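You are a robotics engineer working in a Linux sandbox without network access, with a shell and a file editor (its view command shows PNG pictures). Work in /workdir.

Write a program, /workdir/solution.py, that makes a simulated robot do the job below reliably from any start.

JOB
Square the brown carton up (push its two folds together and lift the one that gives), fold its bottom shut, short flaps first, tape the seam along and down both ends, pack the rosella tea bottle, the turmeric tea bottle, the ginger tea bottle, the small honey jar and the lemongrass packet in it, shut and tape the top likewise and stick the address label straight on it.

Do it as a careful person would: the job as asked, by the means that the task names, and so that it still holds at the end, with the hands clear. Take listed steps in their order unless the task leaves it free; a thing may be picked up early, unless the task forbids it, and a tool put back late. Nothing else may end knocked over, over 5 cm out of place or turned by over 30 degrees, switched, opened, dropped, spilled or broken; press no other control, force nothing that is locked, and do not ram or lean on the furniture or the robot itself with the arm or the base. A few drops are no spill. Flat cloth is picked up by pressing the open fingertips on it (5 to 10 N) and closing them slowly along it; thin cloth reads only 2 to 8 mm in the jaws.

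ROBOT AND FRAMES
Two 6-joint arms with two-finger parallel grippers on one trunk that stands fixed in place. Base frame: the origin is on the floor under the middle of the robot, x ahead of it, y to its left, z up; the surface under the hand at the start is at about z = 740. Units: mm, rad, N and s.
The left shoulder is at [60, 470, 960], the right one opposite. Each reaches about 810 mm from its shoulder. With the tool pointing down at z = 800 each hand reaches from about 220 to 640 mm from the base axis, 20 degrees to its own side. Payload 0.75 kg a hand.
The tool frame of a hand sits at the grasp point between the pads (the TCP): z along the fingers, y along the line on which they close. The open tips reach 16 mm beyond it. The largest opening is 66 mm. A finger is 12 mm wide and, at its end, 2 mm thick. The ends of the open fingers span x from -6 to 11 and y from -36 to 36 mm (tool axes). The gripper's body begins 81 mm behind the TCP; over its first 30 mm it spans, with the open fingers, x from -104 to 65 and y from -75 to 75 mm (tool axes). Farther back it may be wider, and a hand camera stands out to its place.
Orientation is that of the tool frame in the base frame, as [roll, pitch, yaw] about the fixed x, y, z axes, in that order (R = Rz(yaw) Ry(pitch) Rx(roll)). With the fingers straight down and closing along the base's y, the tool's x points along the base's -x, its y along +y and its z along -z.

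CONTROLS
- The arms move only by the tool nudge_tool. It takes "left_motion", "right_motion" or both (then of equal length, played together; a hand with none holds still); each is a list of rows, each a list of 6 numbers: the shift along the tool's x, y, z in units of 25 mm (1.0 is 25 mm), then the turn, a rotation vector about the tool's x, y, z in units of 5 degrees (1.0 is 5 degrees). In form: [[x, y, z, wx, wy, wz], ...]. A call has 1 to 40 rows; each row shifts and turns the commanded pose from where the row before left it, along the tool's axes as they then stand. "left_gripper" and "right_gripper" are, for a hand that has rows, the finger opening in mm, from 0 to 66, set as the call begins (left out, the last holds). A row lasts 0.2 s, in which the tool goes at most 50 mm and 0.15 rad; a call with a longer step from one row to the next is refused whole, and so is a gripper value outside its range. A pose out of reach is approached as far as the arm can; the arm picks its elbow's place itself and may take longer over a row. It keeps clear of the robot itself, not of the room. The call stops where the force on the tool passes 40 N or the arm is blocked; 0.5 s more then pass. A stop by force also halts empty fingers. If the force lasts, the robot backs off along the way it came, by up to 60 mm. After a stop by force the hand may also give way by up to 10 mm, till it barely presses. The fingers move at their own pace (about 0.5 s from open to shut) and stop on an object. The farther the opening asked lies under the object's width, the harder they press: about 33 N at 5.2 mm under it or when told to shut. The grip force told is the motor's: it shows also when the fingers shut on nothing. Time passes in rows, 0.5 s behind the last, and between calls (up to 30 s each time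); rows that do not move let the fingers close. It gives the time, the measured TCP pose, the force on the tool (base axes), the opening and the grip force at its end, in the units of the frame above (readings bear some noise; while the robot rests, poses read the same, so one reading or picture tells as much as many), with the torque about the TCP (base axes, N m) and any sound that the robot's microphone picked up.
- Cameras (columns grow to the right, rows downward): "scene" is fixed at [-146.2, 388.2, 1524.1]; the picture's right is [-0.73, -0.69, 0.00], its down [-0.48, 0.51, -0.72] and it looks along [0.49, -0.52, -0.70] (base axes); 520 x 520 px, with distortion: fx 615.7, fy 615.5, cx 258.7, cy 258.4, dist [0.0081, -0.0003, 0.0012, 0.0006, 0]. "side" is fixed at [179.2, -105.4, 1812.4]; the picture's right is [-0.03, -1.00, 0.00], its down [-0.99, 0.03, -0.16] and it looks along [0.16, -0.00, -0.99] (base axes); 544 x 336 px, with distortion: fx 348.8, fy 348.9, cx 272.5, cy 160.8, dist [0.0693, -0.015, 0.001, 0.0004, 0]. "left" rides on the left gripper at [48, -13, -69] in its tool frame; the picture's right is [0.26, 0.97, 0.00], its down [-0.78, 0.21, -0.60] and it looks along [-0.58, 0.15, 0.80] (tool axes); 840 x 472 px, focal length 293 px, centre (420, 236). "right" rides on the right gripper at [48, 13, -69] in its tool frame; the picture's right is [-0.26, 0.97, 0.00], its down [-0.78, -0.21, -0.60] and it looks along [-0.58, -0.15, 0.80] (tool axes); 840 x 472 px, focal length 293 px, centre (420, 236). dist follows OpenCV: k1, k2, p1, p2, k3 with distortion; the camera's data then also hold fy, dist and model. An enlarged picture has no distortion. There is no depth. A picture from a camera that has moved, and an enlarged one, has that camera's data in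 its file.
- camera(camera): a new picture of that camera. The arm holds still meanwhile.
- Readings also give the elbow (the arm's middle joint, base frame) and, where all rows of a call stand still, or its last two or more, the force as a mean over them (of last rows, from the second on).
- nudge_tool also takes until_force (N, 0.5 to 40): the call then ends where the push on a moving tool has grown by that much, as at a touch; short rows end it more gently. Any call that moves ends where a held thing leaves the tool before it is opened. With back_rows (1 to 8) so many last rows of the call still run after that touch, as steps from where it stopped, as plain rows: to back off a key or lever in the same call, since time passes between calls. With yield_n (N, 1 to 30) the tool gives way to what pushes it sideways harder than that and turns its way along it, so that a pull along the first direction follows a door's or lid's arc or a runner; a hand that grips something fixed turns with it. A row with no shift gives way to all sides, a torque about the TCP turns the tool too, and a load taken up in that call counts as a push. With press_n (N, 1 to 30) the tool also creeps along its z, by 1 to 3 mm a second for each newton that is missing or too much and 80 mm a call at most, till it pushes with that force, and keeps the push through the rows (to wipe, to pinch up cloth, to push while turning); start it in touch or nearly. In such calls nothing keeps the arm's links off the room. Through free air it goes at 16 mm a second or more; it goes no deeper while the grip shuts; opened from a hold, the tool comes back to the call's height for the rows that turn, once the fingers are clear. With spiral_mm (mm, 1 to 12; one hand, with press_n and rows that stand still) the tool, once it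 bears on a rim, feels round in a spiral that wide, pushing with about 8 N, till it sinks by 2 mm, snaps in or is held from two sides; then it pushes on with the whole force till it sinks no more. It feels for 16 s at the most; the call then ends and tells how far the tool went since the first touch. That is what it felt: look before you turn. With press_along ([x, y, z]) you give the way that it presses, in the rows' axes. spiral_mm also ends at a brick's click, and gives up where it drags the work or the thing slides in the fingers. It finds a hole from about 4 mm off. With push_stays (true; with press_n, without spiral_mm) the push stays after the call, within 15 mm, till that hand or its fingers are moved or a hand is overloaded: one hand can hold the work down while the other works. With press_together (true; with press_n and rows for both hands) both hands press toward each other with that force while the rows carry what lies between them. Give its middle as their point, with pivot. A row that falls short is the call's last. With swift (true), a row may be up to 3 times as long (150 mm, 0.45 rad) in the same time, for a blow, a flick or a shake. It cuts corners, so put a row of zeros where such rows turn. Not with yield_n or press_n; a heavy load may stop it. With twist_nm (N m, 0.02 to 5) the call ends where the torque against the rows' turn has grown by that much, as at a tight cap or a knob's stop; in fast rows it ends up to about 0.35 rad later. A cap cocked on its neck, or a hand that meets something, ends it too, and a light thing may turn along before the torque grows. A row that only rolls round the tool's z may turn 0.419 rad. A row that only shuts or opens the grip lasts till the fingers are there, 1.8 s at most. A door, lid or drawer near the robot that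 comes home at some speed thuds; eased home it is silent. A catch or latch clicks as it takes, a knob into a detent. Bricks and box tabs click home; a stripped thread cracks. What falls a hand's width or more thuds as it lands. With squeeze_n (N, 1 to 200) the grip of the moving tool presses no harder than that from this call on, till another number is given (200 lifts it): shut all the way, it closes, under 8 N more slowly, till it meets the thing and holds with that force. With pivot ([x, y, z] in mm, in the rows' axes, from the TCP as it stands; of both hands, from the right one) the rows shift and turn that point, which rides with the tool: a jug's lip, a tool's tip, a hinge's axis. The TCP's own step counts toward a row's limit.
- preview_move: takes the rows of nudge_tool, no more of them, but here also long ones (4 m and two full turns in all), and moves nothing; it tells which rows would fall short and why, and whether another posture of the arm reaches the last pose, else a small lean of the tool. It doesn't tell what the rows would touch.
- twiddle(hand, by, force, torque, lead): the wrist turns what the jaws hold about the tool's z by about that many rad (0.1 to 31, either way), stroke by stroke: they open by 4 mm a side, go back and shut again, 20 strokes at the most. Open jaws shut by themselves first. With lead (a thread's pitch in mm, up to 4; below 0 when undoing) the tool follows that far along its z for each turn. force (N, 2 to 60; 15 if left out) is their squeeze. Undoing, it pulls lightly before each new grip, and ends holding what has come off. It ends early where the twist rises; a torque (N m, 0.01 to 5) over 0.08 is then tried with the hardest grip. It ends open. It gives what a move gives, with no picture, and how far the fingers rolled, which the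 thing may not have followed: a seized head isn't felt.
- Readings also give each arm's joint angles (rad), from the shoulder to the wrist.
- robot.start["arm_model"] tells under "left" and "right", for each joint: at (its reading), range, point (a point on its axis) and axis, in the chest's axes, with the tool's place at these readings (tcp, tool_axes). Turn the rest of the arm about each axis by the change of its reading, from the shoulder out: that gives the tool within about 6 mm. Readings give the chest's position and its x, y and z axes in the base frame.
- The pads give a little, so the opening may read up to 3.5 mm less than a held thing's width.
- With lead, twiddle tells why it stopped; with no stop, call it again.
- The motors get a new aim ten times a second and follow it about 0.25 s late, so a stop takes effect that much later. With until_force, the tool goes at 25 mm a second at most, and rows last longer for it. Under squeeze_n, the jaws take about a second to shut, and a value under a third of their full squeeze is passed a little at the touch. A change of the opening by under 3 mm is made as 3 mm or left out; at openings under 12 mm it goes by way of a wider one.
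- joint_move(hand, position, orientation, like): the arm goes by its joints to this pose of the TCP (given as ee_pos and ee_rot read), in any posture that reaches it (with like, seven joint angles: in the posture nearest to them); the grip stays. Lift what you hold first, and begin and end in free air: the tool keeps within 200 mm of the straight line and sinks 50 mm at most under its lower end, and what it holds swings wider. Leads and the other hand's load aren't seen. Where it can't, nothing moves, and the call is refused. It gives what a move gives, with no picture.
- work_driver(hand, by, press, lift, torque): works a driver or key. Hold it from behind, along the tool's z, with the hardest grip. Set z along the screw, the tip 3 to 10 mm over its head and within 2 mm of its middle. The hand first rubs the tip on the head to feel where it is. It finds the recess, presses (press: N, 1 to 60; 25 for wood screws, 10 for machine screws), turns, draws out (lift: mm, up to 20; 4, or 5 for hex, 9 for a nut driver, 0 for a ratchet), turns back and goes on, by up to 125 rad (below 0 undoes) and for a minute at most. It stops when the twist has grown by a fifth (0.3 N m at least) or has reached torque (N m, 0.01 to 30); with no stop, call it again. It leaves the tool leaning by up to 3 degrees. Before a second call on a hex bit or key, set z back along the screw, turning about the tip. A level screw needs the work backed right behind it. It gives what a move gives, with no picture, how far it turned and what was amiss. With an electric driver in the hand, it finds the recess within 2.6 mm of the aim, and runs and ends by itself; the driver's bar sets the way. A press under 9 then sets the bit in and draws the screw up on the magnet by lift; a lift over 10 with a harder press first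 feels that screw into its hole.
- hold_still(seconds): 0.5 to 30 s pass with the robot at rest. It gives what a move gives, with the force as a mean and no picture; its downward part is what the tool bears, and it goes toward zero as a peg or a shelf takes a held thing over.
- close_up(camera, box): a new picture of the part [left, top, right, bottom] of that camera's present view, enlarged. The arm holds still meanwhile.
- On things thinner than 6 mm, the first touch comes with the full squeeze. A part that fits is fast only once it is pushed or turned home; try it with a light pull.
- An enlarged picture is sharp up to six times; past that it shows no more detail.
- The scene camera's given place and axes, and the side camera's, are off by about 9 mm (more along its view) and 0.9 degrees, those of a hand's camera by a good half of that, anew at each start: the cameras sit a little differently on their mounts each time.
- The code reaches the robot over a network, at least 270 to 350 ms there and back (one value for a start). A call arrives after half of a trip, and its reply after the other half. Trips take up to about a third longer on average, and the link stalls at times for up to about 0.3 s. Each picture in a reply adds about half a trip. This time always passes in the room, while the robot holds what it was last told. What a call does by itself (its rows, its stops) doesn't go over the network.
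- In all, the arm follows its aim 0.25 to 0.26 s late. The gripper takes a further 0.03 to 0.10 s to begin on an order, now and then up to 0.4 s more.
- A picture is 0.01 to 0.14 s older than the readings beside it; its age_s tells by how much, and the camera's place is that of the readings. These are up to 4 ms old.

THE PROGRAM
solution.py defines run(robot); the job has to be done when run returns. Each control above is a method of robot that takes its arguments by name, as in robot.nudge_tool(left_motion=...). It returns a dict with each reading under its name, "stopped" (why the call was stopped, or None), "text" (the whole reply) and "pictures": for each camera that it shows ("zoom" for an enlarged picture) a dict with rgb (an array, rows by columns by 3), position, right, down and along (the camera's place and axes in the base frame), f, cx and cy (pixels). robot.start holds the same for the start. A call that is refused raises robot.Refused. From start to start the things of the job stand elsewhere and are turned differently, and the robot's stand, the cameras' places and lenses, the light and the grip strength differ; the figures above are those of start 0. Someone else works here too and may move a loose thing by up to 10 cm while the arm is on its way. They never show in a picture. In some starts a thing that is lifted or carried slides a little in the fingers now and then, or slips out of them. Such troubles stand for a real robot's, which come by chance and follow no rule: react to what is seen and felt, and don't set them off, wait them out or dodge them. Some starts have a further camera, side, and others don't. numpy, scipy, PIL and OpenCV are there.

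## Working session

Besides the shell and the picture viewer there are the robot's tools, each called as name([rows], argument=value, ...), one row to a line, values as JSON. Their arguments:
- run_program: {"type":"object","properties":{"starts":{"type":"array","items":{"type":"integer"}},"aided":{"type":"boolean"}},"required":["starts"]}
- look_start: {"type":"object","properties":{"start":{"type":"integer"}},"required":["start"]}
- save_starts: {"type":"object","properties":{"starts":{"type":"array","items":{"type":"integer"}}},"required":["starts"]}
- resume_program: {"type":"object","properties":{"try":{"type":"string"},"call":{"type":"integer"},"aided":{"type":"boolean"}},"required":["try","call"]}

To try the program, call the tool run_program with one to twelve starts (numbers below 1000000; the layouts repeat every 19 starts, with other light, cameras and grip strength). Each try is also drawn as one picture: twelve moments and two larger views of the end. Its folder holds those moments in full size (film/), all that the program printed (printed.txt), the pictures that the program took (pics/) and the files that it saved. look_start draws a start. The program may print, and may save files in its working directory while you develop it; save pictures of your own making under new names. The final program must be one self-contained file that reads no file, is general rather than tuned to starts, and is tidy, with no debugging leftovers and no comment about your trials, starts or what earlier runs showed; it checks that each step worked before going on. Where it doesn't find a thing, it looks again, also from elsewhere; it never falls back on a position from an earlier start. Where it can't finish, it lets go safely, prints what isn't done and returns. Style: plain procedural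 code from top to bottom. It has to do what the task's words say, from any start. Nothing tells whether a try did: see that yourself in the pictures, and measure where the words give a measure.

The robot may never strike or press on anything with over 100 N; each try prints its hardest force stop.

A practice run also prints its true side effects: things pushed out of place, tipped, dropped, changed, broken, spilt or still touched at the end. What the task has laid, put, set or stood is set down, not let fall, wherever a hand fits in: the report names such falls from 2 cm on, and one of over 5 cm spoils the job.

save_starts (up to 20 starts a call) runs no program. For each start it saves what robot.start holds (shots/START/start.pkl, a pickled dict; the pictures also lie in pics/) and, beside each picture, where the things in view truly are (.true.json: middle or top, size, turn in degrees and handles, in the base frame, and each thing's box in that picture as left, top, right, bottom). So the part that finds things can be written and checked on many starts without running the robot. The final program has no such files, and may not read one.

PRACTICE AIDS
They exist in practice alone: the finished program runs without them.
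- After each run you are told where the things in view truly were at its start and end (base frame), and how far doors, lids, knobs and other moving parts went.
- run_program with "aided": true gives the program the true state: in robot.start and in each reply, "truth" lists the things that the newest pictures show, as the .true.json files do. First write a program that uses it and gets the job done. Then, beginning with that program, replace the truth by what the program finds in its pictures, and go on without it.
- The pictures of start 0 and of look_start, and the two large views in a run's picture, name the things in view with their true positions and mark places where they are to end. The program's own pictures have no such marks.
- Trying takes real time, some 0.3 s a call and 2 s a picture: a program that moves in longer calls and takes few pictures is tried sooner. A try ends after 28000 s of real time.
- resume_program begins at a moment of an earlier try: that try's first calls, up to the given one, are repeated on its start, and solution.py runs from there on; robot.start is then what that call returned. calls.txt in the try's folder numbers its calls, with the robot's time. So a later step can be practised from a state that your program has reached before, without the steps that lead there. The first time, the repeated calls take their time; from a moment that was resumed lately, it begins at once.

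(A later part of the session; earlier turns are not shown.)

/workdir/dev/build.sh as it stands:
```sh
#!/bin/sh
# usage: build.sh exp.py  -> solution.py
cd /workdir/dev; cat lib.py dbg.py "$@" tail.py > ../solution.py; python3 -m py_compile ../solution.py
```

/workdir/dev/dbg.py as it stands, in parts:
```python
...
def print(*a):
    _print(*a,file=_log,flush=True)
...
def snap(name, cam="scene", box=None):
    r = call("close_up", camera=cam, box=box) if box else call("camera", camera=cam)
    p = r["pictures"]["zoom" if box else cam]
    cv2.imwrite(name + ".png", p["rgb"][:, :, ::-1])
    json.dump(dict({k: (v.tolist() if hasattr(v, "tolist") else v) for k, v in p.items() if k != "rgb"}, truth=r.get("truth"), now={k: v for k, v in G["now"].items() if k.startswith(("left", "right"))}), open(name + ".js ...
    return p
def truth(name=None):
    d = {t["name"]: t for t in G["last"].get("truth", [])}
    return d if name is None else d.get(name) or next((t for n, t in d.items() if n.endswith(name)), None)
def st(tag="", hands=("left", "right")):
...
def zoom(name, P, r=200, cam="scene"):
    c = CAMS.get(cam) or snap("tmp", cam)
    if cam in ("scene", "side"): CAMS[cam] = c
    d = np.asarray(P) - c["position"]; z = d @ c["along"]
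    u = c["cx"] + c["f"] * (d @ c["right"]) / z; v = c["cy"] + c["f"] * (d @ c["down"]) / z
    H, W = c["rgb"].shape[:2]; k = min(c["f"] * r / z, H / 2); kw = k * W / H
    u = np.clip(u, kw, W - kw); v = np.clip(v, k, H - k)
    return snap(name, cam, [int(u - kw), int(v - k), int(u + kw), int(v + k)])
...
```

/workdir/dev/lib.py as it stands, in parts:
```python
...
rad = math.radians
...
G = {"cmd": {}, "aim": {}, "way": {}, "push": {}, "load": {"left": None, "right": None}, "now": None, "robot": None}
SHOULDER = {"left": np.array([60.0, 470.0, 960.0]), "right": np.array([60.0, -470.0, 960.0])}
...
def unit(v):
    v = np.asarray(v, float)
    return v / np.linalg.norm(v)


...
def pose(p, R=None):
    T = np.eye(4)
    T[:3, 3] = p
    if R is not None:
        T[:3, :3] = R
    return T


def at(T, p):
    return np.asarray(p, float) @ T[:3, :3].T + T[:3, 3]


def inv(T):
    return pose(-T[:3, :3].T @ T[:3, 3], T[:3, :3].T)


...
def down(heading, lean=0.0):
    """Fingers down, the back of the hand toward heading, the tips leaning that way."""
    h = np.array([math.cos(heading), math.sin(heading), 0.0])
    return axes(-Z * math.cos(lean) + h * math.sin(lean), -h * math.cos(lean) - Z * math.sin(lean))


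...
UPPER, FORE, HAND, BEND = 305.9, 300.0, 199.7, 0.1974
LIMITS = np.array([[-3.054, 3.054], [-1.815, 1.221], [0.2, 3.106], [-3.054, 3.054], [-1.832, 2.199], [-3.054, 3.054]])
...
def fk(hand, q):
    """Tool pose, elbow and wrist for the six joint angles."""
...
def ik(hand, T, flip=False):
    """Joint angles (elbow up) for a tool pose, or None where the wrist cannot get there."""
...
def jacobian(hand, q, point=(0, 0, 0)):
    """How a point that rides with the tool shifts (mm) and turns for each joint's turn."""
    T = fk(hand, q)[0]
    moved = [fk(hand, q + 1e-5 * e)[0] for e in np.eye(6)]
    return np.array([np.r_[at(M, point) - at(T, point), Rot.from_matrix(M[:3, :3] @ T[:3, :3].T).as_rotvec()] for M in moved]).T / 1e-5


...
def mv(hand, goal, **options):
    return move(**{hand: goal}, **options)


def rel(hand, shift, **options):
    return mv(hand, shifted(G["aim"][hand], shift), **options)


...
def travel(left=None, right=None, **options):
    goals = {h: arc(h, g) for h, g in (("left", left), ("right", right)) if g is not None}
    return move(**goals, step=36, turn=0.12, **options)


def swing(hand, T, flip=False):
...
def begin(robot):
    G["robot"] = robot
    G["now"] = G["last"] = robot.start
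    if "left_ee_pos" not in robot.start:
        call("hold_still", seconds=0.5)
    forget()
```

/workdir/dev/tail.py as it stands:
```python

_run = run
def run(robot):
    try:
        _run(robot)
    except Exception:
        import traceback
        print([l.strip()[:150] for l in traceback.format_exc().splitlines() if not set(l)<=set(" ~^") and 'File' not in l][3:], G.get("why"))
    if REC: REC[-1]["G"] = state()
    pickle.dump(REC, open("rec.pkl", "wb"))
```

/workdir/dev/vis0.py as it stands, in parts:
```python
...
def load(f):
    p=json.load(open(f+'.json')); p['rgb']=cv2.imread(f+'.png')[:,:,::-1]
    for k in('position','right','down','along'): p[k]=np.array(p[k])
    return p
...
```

```bash
cd /workdir/dev
cat > e13.py <<'E'
def run(robot):
    begin(robot)
    rng=np.random.default_rng(1)
    names={'left':'ginger tea bottle','right':'turmeric tea bottle'}
    P={h:np.array(truth(n)['centre']) for h,n in names.items()}
    R={'left':down(rad(0)),'right':down(rad(0))}
    swing('left',pose([330,300,1000],R['left'])); swing('right',pose([330,-250,1000],R['right']))
    for h in names:
        travel(**{h:pose([*P[h][:2],900],R[h])},grip=66); mv(h,pose([*P[h][:2],835],R[h]),step=10); rel(h,[0,0,0],grip=0,rest=4); rel(h,[0,0,170]); st(h)
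        travel(**{h:pose([330,300 if h=='left' else -300,1020],R[h])})
    for i in range(60):
        goals={}
        for h,s in (('left',1),('right',-1)):
            q0=ik(h,G['aim'][h])
            for _ in range(5000):
                q=q0+rng.normal(size=6)*[.25,.25,.3,.6,.45,.8]
                if (q<LIMITS[:,0]+.15).any() or (q>LIMITS[:,1]-.15).any() or q[4]<0.3 or abs(q[3])>2.2: continue
                ok=True
                for t in np.linspace(0.1,1,6):
                    T,e,w=fk(h,q0+(q-q0)*t); p=T[:3,3]; b=at(T,[0,0,110])
                    ok&= 260<p[0]<480 and 125<s*p[1]<520 and s*b[1]>80 and s*w[1]>130 and 230<b[0]<540 and 950<p[2]<1200 and b[2]>880 and w[2]>960 and T[2,2]<0.1 and np.linalg.norm(w-SHOULDER[h])<585 and w[0]>200
                if ok: break
            else: q=q0
            goals[h]=fk(h,q)[0]
        travel(**goals)
        st(i)
E
./build.sh e13.py; ./dry.py 0
```

```text
dry: calls 72 time 270 | last: 59 t=270 |l [ 332  386 1099] e=[-0.3  0.4  6.8] F=[0 0 0] g=0 |r [ 380 -508 1126] e=[-0.1 -1.3  0.5] F=[-1  0  0] g=0
```

run_program(starts=[0,19,38], aided=true)

```text
start 0: the program ran to its end; ended at 266 s after 72 calls; force stops 0; side effects: order ginger is still touched; order turmeric was dropped, not set down; turmeric tea bottle was let fall 23 cm into its place; picture: runs/032_start0/film.png
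truly, at the start (base frame, mm): brown carton middle [363.0, -175.0, 742.0], turned -90.0 degrees; rosella tea bottle middle [433.0, 181.0, 795.0], turned -143.0 degrees; brown carton inside top [303.0, -175.0, 818.0], turned -90.0 degrees; turmeric tea bottle middle [262.0, -6.0, 795.0], turned -8.0 degrees; ginger tea bottle middle [250.0, 204.0, 795.0], turned -158.0 degrees; small honey jar middle [338.0, 15.0, 772.0], turned -98.0 degrees; lemongrass packet middle [336.0, 215.0, 770.0], turned 102.0 degrees; address label middle [478.0, 75.0, 815.0], turned -90.0 degrees; label feeder middle [504.0, 75.0, 777.0], turned -90.0 degrees; brown carton left bottom flap middle [263.0, -140.0, 748.0], turned to 0.0 degrees (shut 90.0, open 0.0); brown carton left wall middle [363.0, -140.0, 748.0], turned to 2.0 degrees (shut 90.0, open 0.0); brown carton front bottom flap middle [259.0, -175.0, 742.0], turned to 0.0 degrees (shut 90.0, open 0.0); brown carton left top flap middle [463.0, -140.0, 748.0], turned to 0.0 degrees (shut 90.0, open 0.0); brown carton front top flap middle [467.0, -175.0, 742.0], turned to 0.0 degrees (shut 90.0, open 0.0); brown carton back wall middle [363.0, -325.0, 751.0], turned to 178.0 degrees (shut 90.0, open 0.0); brown carton back bottom flap middle [259.0, -325.0, 751.0], turned to 0.0 degrees (shut 90.0, open 0.0)
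truly, at the end (base frame, mm): brown carton middle [364.0, -175.0, 742.0], turned -90.0 degrees; rosella tea bottle middle [433.0, 181.0, 795.0], turned -143.0 degrees; brown carton inside top [304.0, -175.0, 818.0], turned -90.0 degrees; turmeric tea bottle middle [310.0, -305.0, 771.0], turned 9.0 degrees; ginger tea bottle middle [325.0, 287.0, 1019.0], turned 26.0 degrees; small honey jar middle [338.0, 15.0, 772.0], turned -98.0 degrees; lemongrass packet middle [336.0, 215.0, 770.0], turned 102.0 degrees; address label middle [478.0, 75.0, 815.0], turned -90.0 degrees; brown carton back top flap middle [467.0, -325.0, 751.0], turned to 0.2 degrees (shut 90.0, open 0.0); brown carton back wall middle [363.0, -325.0, 751.0], turned to 178.0 degrees (shut 90.0, open 0.0); brown carton front top flap middle [468.0, -175.0, 742.0], turned to 0.1 degrees (shut 90.0, open 0.0); brown carton left top flap middle [464.0, -140.0, 748.0], turned to 0.2 degrees (shut 90.0, open 0.0); brown carton left wall middle [364.0, -140.0, 748.0], turned to 2.0 degrees (shut 90.0, open 0.0); brown carton back bottom flap middle [260.0, -324.0, 751.0], turned to -0.3 degrees (shut 90.0, open 0.0); leaflet middle [747.0, -250.0, 873.0], turned -90.0 degrees; label feeder middle [504.0, 75.0, 777.0], turned -90.0 degrees
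truly, parts that move: brown carton left bottom flap turns from 90 (shut) to 0 (open) degrees: 0 at the start, -1.3 to 0 on the way, -1.3 at the end; brown carton left wall turns from 90 (shut) to 0 (open) degrees: 2 at the start, 2 to 2 on the way, 2 at the end; brown carton front bottom flap turns from 90 (shut) to 0 (open) degrees: 0 at the start, 0 to 1.2 on the way, 1.2 at the end; brown carton left top flap turns from 90 (shut) to 0 (open) degrees: 0 at the start, 0 to 0.2 on the way, 0.2 at the end; brown carton front top flap turns from 90 (shut) to 0 (open) degrees: 0 at the start, 0 to 0.1 on the way, 0.1 at the end; brown carton back wall turns from 90 (shut) to 0 (open) degrees: 178 at the start, 178 to 178 on the way, 178 at the end; brown carton back bottom flap turns from 90 (shut) to 0 (open) degrees: 0 at the start, -0.3 to 0 on the way, -0.3 at the end; brown carton back top flap turns from 90 (shut) to 0 (open) degrees: 0 at the start, 0 to 0.2 on the way, 0.2 at the end

start 19: the program ran to its end; ended at 258 s after 72 calls; force stops 0; side effects: order turmeric is still touched; order ginger is still touched; picture: runs/032_start19/film.png
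truly, at the start (base frame, mm): brown carton middle [363.0, -175.0, 742.0], turned -90.0 degrees; rosella tea bottle middle [433.0, 181.0, 795.0], turned -143.0 degrees; brown carton inside top [303.0, -175.0, 818.0], turned -90.0 degrees; turmeric tea bottle middle [262.0, -6.0, 795.0], turned -8.0 degrees; ginger tea bottle middle [250.0, 204.0, 795.0], turned -158.0 degrees; small honey jar middle [338.0, 15.0, 772.0], turned -98.0 degrees; lemongrass packet middle [336.0, 215.0, 770.0], turned 102.0 degrees; address label middle [478.0, 75.0, 815.0], turned -90.0 degrees; brown carton left wall middle [363.0, -140.0, 748.0], turned to 2.0 degrees (shut 90.0, open 0.0); brown carton left top flap middle [463.0, -140.0, 748.0], turned to 0.0 degrees (shut 90.0, open 0.0); brown carton left bottom flap middle [263.0, -140.0, 748.0], turned to 0.0 degrees (shut 90.0, open 0.0); brown carton front top flap middle [467.0, -175.0, 742.0], turned to 0.0 degrees (shut 90.0, open 0.0); brown carton front bottom flap middle [259.0, -175.0, 742.0], turned to 0.0 degrees (shut 90.0, open 0.0); brown carton back wall middle [363.0, -325.0, 751.0], turned to 178.0 degrees (shut 90.0, open 0.0); brown carton back top flap middle [467.0, -325.0, 751.0], turned to 0.0 degrees (shut 90.0, open 0.0); brown carton back bottom flap middle [259.0, -325.0, 751.0], turned to 0.0 degrees (shut 90.0, open 0.0)
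truly, at the end (base frame, mm): brown carton middle [363.0, -175.0, 742.0], turned -90.0 degrees; rosella tea bottle middle [433.0, 181.0, 795.0], turned -143.0 degrees; brown carton inside top [303.0, -175.0, 818.0], turned -90.0 degrees; turmeric tea bottle middle [407.0, -494.0, 1098.0], turned 172.0 degrees; ginger tea bottle middle [330.0, 339.0, 1086.0], turned -154.0 degrees; small honey jar middle [338.0, 15.0, 772.0], turned -98.0 degrees; lemongrass packet middle [336.0, 215.0, 770.0], turned 102.0 degrees; address label middle [478.0, 75.0, 815.0], turned -90.0 degrees; blue tape gun middle [372.0, -571.0, 769.0], turned 10.0 degrees; brown carton right wall middle [363.0, -360.0, 744.0], turned to 2.0 degrees (shut 90.0, open 0.0); brown carton right top flap middle [463.0, -360.0, 744.0], turned to -0.0 degrees (shut 90.0, open 0.0); brown carton back wall middle [363.0, -325.0, 751.0], turned to 178.0 degrees (shut 90.0, open 0.0); brown carton right bottom flap middle [263.0, -360.0, 744.0], turned to -0.0 degrees (shut 90.0, open 0.0); brown carton back top flap middle [467.0, -325.0, 751.0], turned to 0.0 degrees (shut 90.0, open 0.0); brown carton back bottom flap middle [259.0, -325.0, 751.0], turned to 0.0 degrees (shut 90.0, open 0.0)
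truly, parts that move: brown carton left wall turns from 90 (shut) to 0 (open) degrees: 2 at the start, 2 to 2 on the way, 2 at the end; brown carton left top flap turns from 90 (shut) to 0 (open) degrees: 0 at the start, 0 to 0 on the way, 0 at the end; brown carton left bottom flap turns from 90 (shut) to 0 (open) degrees: 0 at the start, 0 to 0 on the way, 0 at the end; brown carton front top flap turns from 90 (shut) to 0 (open) degrees: 0 at the start, 0 to 0 on the way, 0 at the end; brown carton front bottom flap turns from 90 (shut) to 0 (open) degrees: 0 at the start, 0 to 0 on the way, 0 at the end; brown carton back wall turns from 90 (shut) to 0 (open) degrees: 178 at the start, 178 to 178 on the way, 178 at the end; brown carton back top flap turns from 90 (shut) to 0 (open) degrees: 0 at the start, 0 to 0 on the way, 0 at the end; brown carton back bottom flap turns from 90 (shut) to 0 (open) degrees: 0 at the start, 0 to 0 on the way, 0 at the end

start 38: the program ran to its end; ended at 258 s after 72 calls; force stops 0; side effects: order turmeric is still touched; order ginger is still touched; picture: runs/032_start38/film.png
truly, at the start (base frame, mm): brown carton middle [363.0, -175.0, 742.0], turned -90.0 degrees; rosella tea bottle middle [433.0, 181.0, 795.0], turned -143.0 degrees; brown carton inside top [303.0, -175.0, 818.0], turned -90.0 degrees; turmeric tea bottle middle [262.0, -6.0, 795.0], turned -8.0 degrees; ginger tea bottle middle [250.0, 204.0, 795.0], turned -158.0 degrees; small honey jar middle [338.0, 15.0, 772.0], turned -98.0 degrees; lemongrass packet middle [336.0, 215.0, 770.0], turned 102.0 degrees; address label middle [478.0, 75.0, 815.0], turned -90.0 degrees; brown carton left wall middle [363.0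, -140.0, 748.0], turned to 2.0 degrees (shut 90.0, open 0.0); brown carton left top flap middle [463.0, -140.0, 748.0], turned to 0.0 degrees (shut 90.0, open 0.0); brown carton front top flap middle [467.0, -175.0, 742.0], turned to 0.0 degrees (shut 90.0, open 0.0); brown carton left bottom flap middle [263.0, -140.0, 748.0], turned to 0.0 degrees (shut 90.0, open 0.0); brown carton front bottom flap middle [259.0, -175.0, 742.0], turned to 0.0 degrees (shut 90.0, open 0.0); label feeder middle [504.0, 75.0, 777.0], turned -90.0 degrees; brown carton back wall middle [363.0, -325.0, 751.0], turned to 178.0 degrees (shut 90.0, open 0.0); brown carton back top flap middle [467.0, -325.0, 751.0], turned to 0.0 degrees (shut 90.0, open 0.0)
truly, at the end (base frame, mm): brown carton middle [363.0, -175.0, 742.0], turned -90.0 degrees; rosella tea bottle middle [433.0, 181.0, 795.0], turned -143.0 degrees; brown carton inside top [303.0, -175.0, 818.0], turned -90.0 degrees; turmeric tea bottle middle [403.0, -495.0, 1094.0], turned 176.0 degrees; ginger tea bottle middle [328.0, 337.0, 1085.0], turned -155.0 degrees; small honey jar middle [338.0, 15.0, 772.0], turned -98.0 degrees; lemongrass packet middle [336.0, 215.0, 770.0], turned 102.0 degrees; address label middle [478.0, 75.0, 815.0], turned -90.0 degrees; blue tape gun middle [372.0, -571.0, 769.0], turned 10.0 degrees; brown carton right wall middle [363.0, -360.0, 744.0], turned to 2.0 degrees (shut 90.0, open 0.0); brown carton right top flap middle [463.0, -360.0, 744.0], turned to -0.0 degrees (shut 90.0, open 0.0); brown carton back wall middle [363.0, -325.0, 751.0], turned to 178.0 degrees (shut 90.0, open 0.0); brown carton right bottom flap middle [263.0, -360.0, 744.0], turned to -0.0 degrees (shut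 90.0, open 0.0); brown carton back top flap middle [467.0, -325.0, 751.0], turned to 0.0 degrees (shut 90.0, open 0.0); brown carton back bottom flap middle [259.0, -325.0, 751.0], turned to 0.0 degrees (shut 90.0, open 0.0)
truly, parts that move: brown carton left wall turns from 90 (shut) to 0 (open) degrees: 2 at the start, 2 to 2 on the way, 2 at the end; brown carton left top flap turns from 90 (shut) to 0 (open) degrees: 0 at the start, 0 to 0 on the way, 0 at the end; brown carton front top flap turns from 90 (shut) to 0 (open) degrees: 0 at the start, 0 to 0 on the way, 0 at the end; brown carton left bottom flap turns from 90 (shut) to 0 (open) degrees: 0 at the start, 0 to 0 on the way, 0 at the end; brown carton front bottom flap turns from 90 (shut) to 0 (open) degrees: 0 at the start, 0 to 0 on the way, 0 at the end; brown carton back wall turns from 90 (shut) to 0 (open) degrees: 178 at the start, 178 to 178 on the way, 178 at the end; brown carton back top flap turns from 90 (shut) to 0 (open) degrees: 0 at the start, 0 to 0 on the way, 0 at the end; brown carton back bottom flap turns from 90 (shut) to 0 (open) degrees: 0 at the start, 0 to 0 on the way, 0 at the end
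```

```bash
cd /workdir/dev; cat > fit3.py <<'E'
import pickle,sys
from lib import *
from scipy.optimize import least_squares
np.set_printoptions(precision=2,suppress=True,linewidth=200)
names={'left':'ginger tea bottle','right':'turmeric tea bottle'}
def data(s,h):
    R=pickle.load(open(f'/workdir/runs/032_start{s}/rec.pkl','rb')); out=[]; prev=None
    for r in R[11:]:
        p=r['reply']; t=[x for x in p['truth'] if x['name']==names[h]]
        q=np.delete(np.array(p[h+'_joint angles']),2)
        if t and prev is not None: out.append((q,pose(p[h+'_ee_pos'],Rot.from_euler('xyz',p[h+'_ee_rot']).as_matrix()),np.array(t[0]['centre']),t[0]['tilt'],t[0]['yaw'],np.sign(q-prev)))
        prev=q
    return out
if __name__=='__main__':
  for s in (19,38,0):
    for h in names:
        D=data(s,h)
        if s==0:
            print(h,np.array([at(inv(d[1]),d[2]) for d in D[:24]]).round().T); continue
        L=np.array([at(inv(d[1]),d[2]) for d in D]); print(s,h,len(D),'in tool: mean',L.mean(0),'sd',L.std(0),'fk-read',np.abs([fk(h,d[0])[0][:3,3]-d[1][:3,3] for d in D]).max())
        def f(x): return np.concatenate([at(fk(h,d[0]+np.r_[x[:5],0])[0],x[5:8])-d[2] for d in D])
        r=least_squares(f,np.r_[np.zeros(7),40]); print('   offsets deg',np.degrees(r.x[:5]),'pt',r.x[5:],'rms',r.fun.reshape(-1,3).std(0))
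E
python3 fit3.py
```

```text
19 left 60 in tool: mean [ 4.35 -0.02 43.53] sd [5.88 6.77 4.67] fk-read 1.1124758513142865
   offsets deg [ 0.56  1.72 -2.01 -1.92  3.47] pt [ 3.93 -2.66 43.37] rms [1.72 2.76 2.37]
19 right 60 in tool: mean [-12.59   3.52  42.96] sd [10.46  7.32  7.23] fk-read 1.1186053381293277
   offsets deg [-1.76 -0.68  0.87  4.18 -1.03] pt [-10.67   0.04  44.95] rms [1.47 1.47 1.07]
38 left 60 in tool: mean [ 4.77  0.15 43.53] sd [5.93 6.74 4.66] fk-read 0.9910468650354574
   offsets deg [ 0.56  1.65 -1.95 -1.91  3.38] pt [ 4.34 -2.53 43.42] rms [1.78 2.77 2.35]
38 right 60 in tool: mean [-15.81   3.54  41.66] sd [10.88  7.26  7.65] fk-read 0.8846683069724008
   offsets deg [-1.86 -0.6   0.93  4.28 -1.06] pt [-13.87   0.25  43.41] rms [1.89 1.8  1.34]
left [[ -0.   6.  10.  17.   4.   2.   4.   7.   1.   4.  10.   7.   9.   9.   7.   7.   6.   4.   6.   7.  -4.  -3.  -6.  -6.]
 [  9.   6.  11.  -1. -17. -13. -12.  -9.  -8.  -8.   3.  -6.  -1.   4.   4.   4.   3.   6.   4.  11.   5.   4.  -4.   5.]
 [ 34.  42.  38.  46.  45.  46.  47.  49.  49.  46.  40.  36.  39.  45.  47.  48.  47.  38.  38.  47.  37.  39.  42.  44.]]
right [[-12. -17. -26. -26. -19. -15. -18. -18. -17. -20. -19. -18. -20. -20. -10.  -1.  -6.   1.   8.   6.   3.  -1.  -8.  -3.]
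 [  9.   8.  -4.   4.  -5. -12.  -2.  -0.  -6.  -3.  -3.  -7.  -5.   0.   6.   1.  -9.   5.  -1.   6.  -5.  -3.  -7.  -1.]
 [ 40.  39.  35.  35.  38.  36.  45.  47.  40.  45.  45.  46.  47.  40.  50.  58.  57.  57.  55.  54.  55.  53.  45.  41.]]
```

```bash
cd /workdir/dev; cat > fit4.py <<'E'
from fit3 import *
def torque(h,q):
    T,e,w=fk(h,q); J=jacobian(h,q,(0,0,-90)); Jw=jacobian(h,q,(0,0,-HAND))
    t=-J[2]*12-Jw[2]*8
    t[1]+=np.hypot(*(e-SHOULDER[h])[:2])*np.sign(q[1]+BEND)*14
    t+=-jacobian(h,q,(0,0,43))[2]*1.5
    return t/1000
for s in (19,38):
  for h in names:
    D=data(s,h); tq=[torque(h,d[0]) for d in D]
    def fit(name,extra,n):
        def f(x): return np.concatenate([at(fk(h,d[0]+np.r_[x[:5],0]+extra(x[8:],d,t))[0],x[5:8])-d[2] for d,t in zip(D,tq)])
        r=least_squares(f,np.r_[np.zeros(7),40,np.zeros(n)]); print(s,h,name,'off',np.degrees(r.x[:5]),'pt',r.x[5:8],'extra',np.degrees(r.x[8:]),'rms',r.fun.reshape(-1,3).std(0)); return r
    fit('dir ',lambda x,d,t:np.r_[x,0]*d[5],5)
    fit('flex',lambda x,d,t:np.r_[0,x,0]*t,4)
    fit('sign',lambda x,d,t:np.r_[0,x,0]*np.tanh(t/0.1),4)
    fit('scal',lambda x,d,t:x*d[0],6)
    r=fit('sin ',lambda x,d,t:x[:6]*np.sin(d[0])+x[6:]*np.cos(d[0]),12)
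E
python3 fit4.py
```

```text
19 left dir  off [ 0.57  1.73 -2.05 -1.94  3.46] pt [ 3.98 -2.61 43.24] extra [-0.14 -0.21 -0.05 -0.16 -0.11] rms [1.79 2.68 2.05]
19 left flex off [ 0.67  2.18 -3.46 -2.13  3.09] pt [ 4.49 -2.42 43.04] extra [-0.11  0.27 -0.19  0.04] rms [1.65 2.85 1.45]
19 left sign off [    0.64  1165.99 -4907.34    -2.       3.38] pt [ 4.18 -2.68 42.62] extra [-1164.22  4905.53    -0.45     0.08] rms [1.64 2.62 2.33]
19 left scal off [ 1.13  2.15 -2.48 -1.79  3.62] pt [ 4.22 -2.06 38.36] extra [-2.19 -1.99  0.16  0.44 -0.19 -1.76] rms [1.21 1.19 1.14]
19 left sin  off [ 1.97  5.75 -1.64 -1.14  7.03] pt [-0.86  0.29 38.15] extra [   -2.93    -1.68    -0.8      0.15    -3.47 -2378.72    -0.9     -3.5      0.35    -0.23    -0.95    25.59] rms [3.16 2.63 1.93]
19 right dir  off [-1.75 -0.65  0.83  4.16 -0.97] pt [-10.62   0.05  44.96] extra [ 0.08  0.06  0.03  0.17 -0.04] rms [1.48 1.38 0.92]
19 right flex off [-1.75 -0.88  1.26  4.16 -1.06] pt [-10.83   0.06  44.84] extra [ 0.03 -0.06 -0.03 -0.09] rms [1.51 1.48 0.9 ]
19 right sign off [  -1.75 4488.04 -443.81    4.18   -1.06] pt [-10.68   0.06  44.84] extra [-4488.71   444.71    -0.03    -0.05] rms [1.49 1.44 1.07]
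19 right scal off [-1.98 -1.02  0.84  4.04 -0.62] pt [-10.89  -0.12  47.34] extra [ 0.93  0.67  0.01 -0.27 -0.3   2.21] rms [1.03 0.99 0.94]
19 right sin  off [-4.26  8.22  4.36  3.74  9.51] pt [-2.07  0.53 42.4 ] extra [   0.58   -1.07   -2.41    1.57  -12.58 2239.7     2.92   -9.44    2.33    0.69   -1.27  238.71] rms [5.37 4.73 4.43]
38 left dir  off [ 0.57  1.65 -1.98 -1.92  3.36] pt [ 4.37 -2.48 43.3 ] extra [-0.14 -0.22 -0.06 -0.17 -0.14] rms [1.82 2.67 2.04]
38 left flex off [ 0.68  2.02 -3.52 -2.14  2.95] pt [ 4.96 -2.3  43.09] extra [-0.1   0.3  -0.21  0.08] rms [1.61 2.84 1.42]
38 left sign off [    0.65   193.5  -1597.51    -1.99     3.29] pt [ 4.62 -2.56 42.64] extra [-191.8  1595.77   -0.48    0.11] rms [1.65 2.62 2.29]
38 left scal off [ 1.15  2.05 -2.2  -1.8   3.43] pt [ 4.64 -1.93 38.28] extra [-2.18 -1.96  0.09  0.51 -0.17 -1.34] rms [1.28 1.29 1.18]
38 left sin  off [ 2.39  3.45 -1.27 -1.19  6.17] pt [ 1.16 -0.65 38.33] extra [  -2.91   -2.16   -1.03    0.2    -2.74 2171.65   -1.36   -1.32    0.5    -0.14   -0.69   -6.06] rms [3.28 2.84 2.04]
38 right dir  off [-1.85 -0.59  0.91  4.26 -1.04] pt [-13.8    0.27  43.38] extra [ 0.04  0.05 -0.03  0.18 -0.01] rms [1.9  1.73 1.17]
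38 right flex off [-1.85 -0.89  0.8   4.28 -1.26] pt [-13.88   0.23  43.31] extra [ 0.02  0.04 -0.04 -0.14] rms [1.91 1.79 1.28]
38 right sign off [   -1.86 -4487.63  -416.42     4.28    -1.07] pt [-13.87   0.26  43.37] extra [4487.03  417.35   -0.01   -0.02] rms [1.9  1.79 1.34]
38 right scal off [-2.1  -0.99  0.97  4.13 -0.55] pt [-13.96   0.06  45.93] extra [ 1.04  0.51 -0.01 -0.25 -0.41  2.45] rms [1.44 1.21 1.36]
38 right sin  off [-4.87 10.72  5.6   3.91 12.77] pt [-2.89  1.04 39.9 ] extra [   0.62   -1.67   -3.28    2.03  -16.49 2239.01    3.6   -12.01    3.09    0.66   -1.67  236.88] rms [6.85 6.01 5.75]
```

```bash
cd /workdir/dev
cat > tour.py <<'E'
from lib import *
import pickle
np.set_printoptions(precision=2,suppress=True,linewidth=200)
rng=np.random.default_rng(2)
def mount(h):
    s=1 if h=='left' else -1
    return pose([48,-13*s,-69],np.column_stack([[0.26*s,0.97,0],[-0.78,0.21*s,-0.6],[-0.58,0.15*s,0.8]]))
def safe(h,q):
    s=1 if h=='left' else -1
    T,e,w=fk(h,q); P=at(T,[[0,0,16],[-104,0,-81],[65,0,-81],[0,75,-81],[0,-75,-81],[0,0,-200]])
    return P[:,2].min()>905 and (s*P[:,1]).min()>25 and P[:,0].max()<540 and P[:,0].min()>170 and T[2,2]<-0.1 and np.linalg.norm(w-SHOULDER[h])<590 and (s*P[:,1]).max()<640 and P[:,2].max()<1400
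def good(h,q):
    C=fk(h,q)[0]@mount(h); d=np.array([480,-100 if h=='right' else -20,770])-C[:3,3]
    return unit(d)@C[:3,2]>math.cos(rad(30)) and np.linalg.norm(d)<620
def J(h,q,cam=True):
    def f(x):
        T=fk(h,q+x[:6]+x[6:12]*q)[0]
        if cam: T=pose(x[18:21],Rot.from_rotvec(x[21:24]).as_matrix())@pose([-480,0,-770])@T@pose(x[12:15],Rot.from_rotvec(x[15:18]).as_matrix())@mount(h)
        return T
    T0=f(np.zeros(24)); M=[f(1e-5*e) for e in np.eye(24)]
    return np.array([np.r_[m[:3,3]-T0[:3,3],Rot.from_matrix(m[:3,:3]@T0[:3,:3].T).as_rotvec()] for m in M]).T/1e-5
prior=np.r_[rad(1.5)*np.ones(3),rad(3)*np.ones(3),rad(1.5)*np.ones(6),5*np.ones(3),rad(.6)*np.ones(3),10*np.ones(3),rad(1)*np.ones(3)]
W=1/np.r_[1.5*np.ones(3),rad(.25)*np.ones(3)]
out={}
for h,s in(('left',1),('right',-1)):
    cand=[]
    while len(cand)<500:
        q=rng.uniform([-0.8,-1.0,0.4,-2.0,0.3,-2.7],[1.4,1.0,2.7,2.0,2.05,2.7])
        if good(h,q) and safe(h,q): cand.append(q)
    work=[]
    while len(work)<150:
        q=ik(h,pose(rng.uniform([250,-200 if s>0 else -450,760],[450,300 if s>0 else 50,1000]),down(rad(-s*rng.uniform(0,100)),rad(rng.uniform(0,65)))))
        if q is not None and (q>LIMITS[:,0]).all() and (q<LIMITS[:,1]).all(): work.append(J(h,q,False)[:3])
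    A=sum(j.T@j for j in work)/len(work); Js=[W[:,None]*J(h,q) for q in cand]; Hs=[j.T@j for j in Js]
    H=np.diag(1/prior**2); pick=[]
    for k in range(18):
        i=min((i for i in range(len(cand)) if i not in pick),key=lambda i:np.trace(np.linalg.solve(H+Hs[i],A))); pick.append(i); H=H+Hs[i]
        if k in(3,7,11,17): print(h,k+1,'rms mm',np.sqrt(np.trace(np.linalg.solve(H,A))))
    Q=[cand[i] for i in pick]
    ok=lambda a,b: all(safe(h,a+(b-a)*t) for t in np.linspace(0,1,12))
    home=ik(h,pose([330,250*s,1000],down(rad(-30*s))))
    Q=[home]+Q; n=len(Q); Dm=np.array([[np.abs(a-b).max()+(0 if ok(a,b) else 20) for b in Q] for a in Q])
    order=list(range(n))+[0]; cost=lambda o:sum(Dm[a,b] for a,b in zip(o,o[1:]))
    for _ in range(60000):
        i,j=sorted(rng.integers(1,n,2)); o=order[:i]+order[i:j+1][::-1]+order[j+1:]
        if cost(o)<cost(order)+rng.exponential(0.3)*(_<50000): order=o
    print(h,'cost',cost(order)); out[h]=np.array([Q[i] for i in order]).round(2); print(out[h].T)
pickle.dump(out,open('tour.pkl','wb'))
E
time python3 tour.py
```

```text
left 4 rms mm 7.219286634203686
left 8 rms mm 5.900853493619054
left 12 rms mm 5.642023924655843
left 18 rms mm 5.518349547440685
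left cost 23.942909068153302
[[ 0.68  1.12 -0.26  1.22  1.07  0.84  0.96  0.68 -0.51 -0.51 -0.28  0.39  0.98  0.55  0.8  -0.59 -0.28  1.17  0.42  0.68]
 [-0.02  0.3   0.4   0.1   0.07  0.75  0.26 -0.45 -0.35  0.25  0.46 -0.24  0.13 -0.77  0.26 -0.4  -0.21 -0.15  0.66 -0.02]
 [ 1.79  0.87  1.69  0.98  2.42  0.78  1.87  2.53  2.54  2.14  1.74  2.44  2.01  2.46  2.02  2.54  2.68  1.43  0.68  1.79]
 [-0.    0.07  0.63 -0.69 -1.96 -0.29 -0.58  0.41  1.03  0.76  1.08  1.7   0.9   1.4   1.68  1.09  1.83 -0.42  1.16 -0.  ]
 [ 1.37  2.04  1.96  1.53  0.99  1.87  0.39  0.43  0.96  1.8   1.59  1.16  0.49  0.55  0.51  1.65  0.6   1.12  1.83  1.37]
 [ 0.16  0.69 -0.51 -2.04  0.02 -1.54 -1.32 -1.86 -2.21 -2.19 -1.65 -0.75  0.06  0.25 -0.47  0.91  1.63  2.44  1.59  0.16]]
right 4 rms mm 6.348920113741477
right 8 rms mm 5.118461622505371
right 12 rms mm 4.958635032009618
right 18 rms mm 4.871557481879244
right cost 22.504270040271543
[[ 0.68  1.2   1.07  1.22 -0.3  -0.54 -0.34  1.16  1.16 -0.8  -0.7  -0.7   0.61  0.68 -0.7   0.83  0.85  0.51  0.09  0.68]
 [-0.02  0.17  0.03  0.36  0.47 -0.68 -0.64  0.24  0.46 -0.09 -0.08 -0.48  0.37 -0.51 -0.2  -0.58  0.11 -0.62  0.36 -0.02]
 [ 1.79  1.    2.05  1.58  1.44  2.5   1.97  0.83  0.74  2.57  2.64  2.26  1.85  2.28  2.5   2.36  2.09  2.02  0.77  1.79]
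 [ 0.   -0.45 -1.82 -0.69  0.62  0.55  0.75 -0.76 -1.01  1.    1.38  1.06  1.62  1.46  0.9   0.04 -0.89  0.69  1.4   0.  ]
 [ 1.37  1.93  0.54  1.35  1.98  0.89  1.42  1.53  1.97  1.52  1.49  1.76  0.62  0.35  1.15  0.78  0.34  0.76  1.92  1.37]
 [ 0.16  0.12 -1.25 -0.95 -1.09 -1.82 -2.53 -1.84 -1.91 -0.68 -0.31  0.57  0.03  0.96  2.37  1.68  2.59  1.08  1.84  0.16]]
real	0m10.693s
user	0m10.022s
sys	0m0.125s
```

```bash
cd /workdir/dev; python3 - <<'E'
import pickle
t=pickle.load(open('tour.pkl','rb'))
open('e14.py','w').write(f'''TOUR={ {h:v.tolist() for h,v in t.items()} }
def run(robot):
    begin(robot)
    for h in TOUR: swing(h,fk(h,np.array(TOUR[h][0]))[0])
    for i in range(len(TOUR['left'])):
        if i: travel(**{{h:fk(h,np.array(TOUR[h][i]))[0] for h in TOUR}})
        st(i)
        if i<19:
            snap(f'l{{i:02d}}','left'); snap(f'r{{i:02d}}','right')
        if i in (0,5,9,15):
            snap(f'scene{{i:02d}}','scene'); snap(f'side{{i:02d}}','side')
        if i==15:
            for c in('scene','side'):
                zoom(f'z{{c}}A',[650,-200,850],300,c); zoom(f'z{{c}}B',[400,50,770],300,c); zoom(f'z{{c}}C',[380,-400,750],300,c)
''')
E
./build.sh e14.py; ./dry.py 0
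```

```text
dry: calls 22 time 113 | last: 19 t=113 |l [ 330  251 1010] e=[-0.6 -0.1  8.4] F=[0 0 0] g=66 |r [ 330 -251 1010] e=[-0.6  0.1  8.4] F=[-1  0  0] g=66
```

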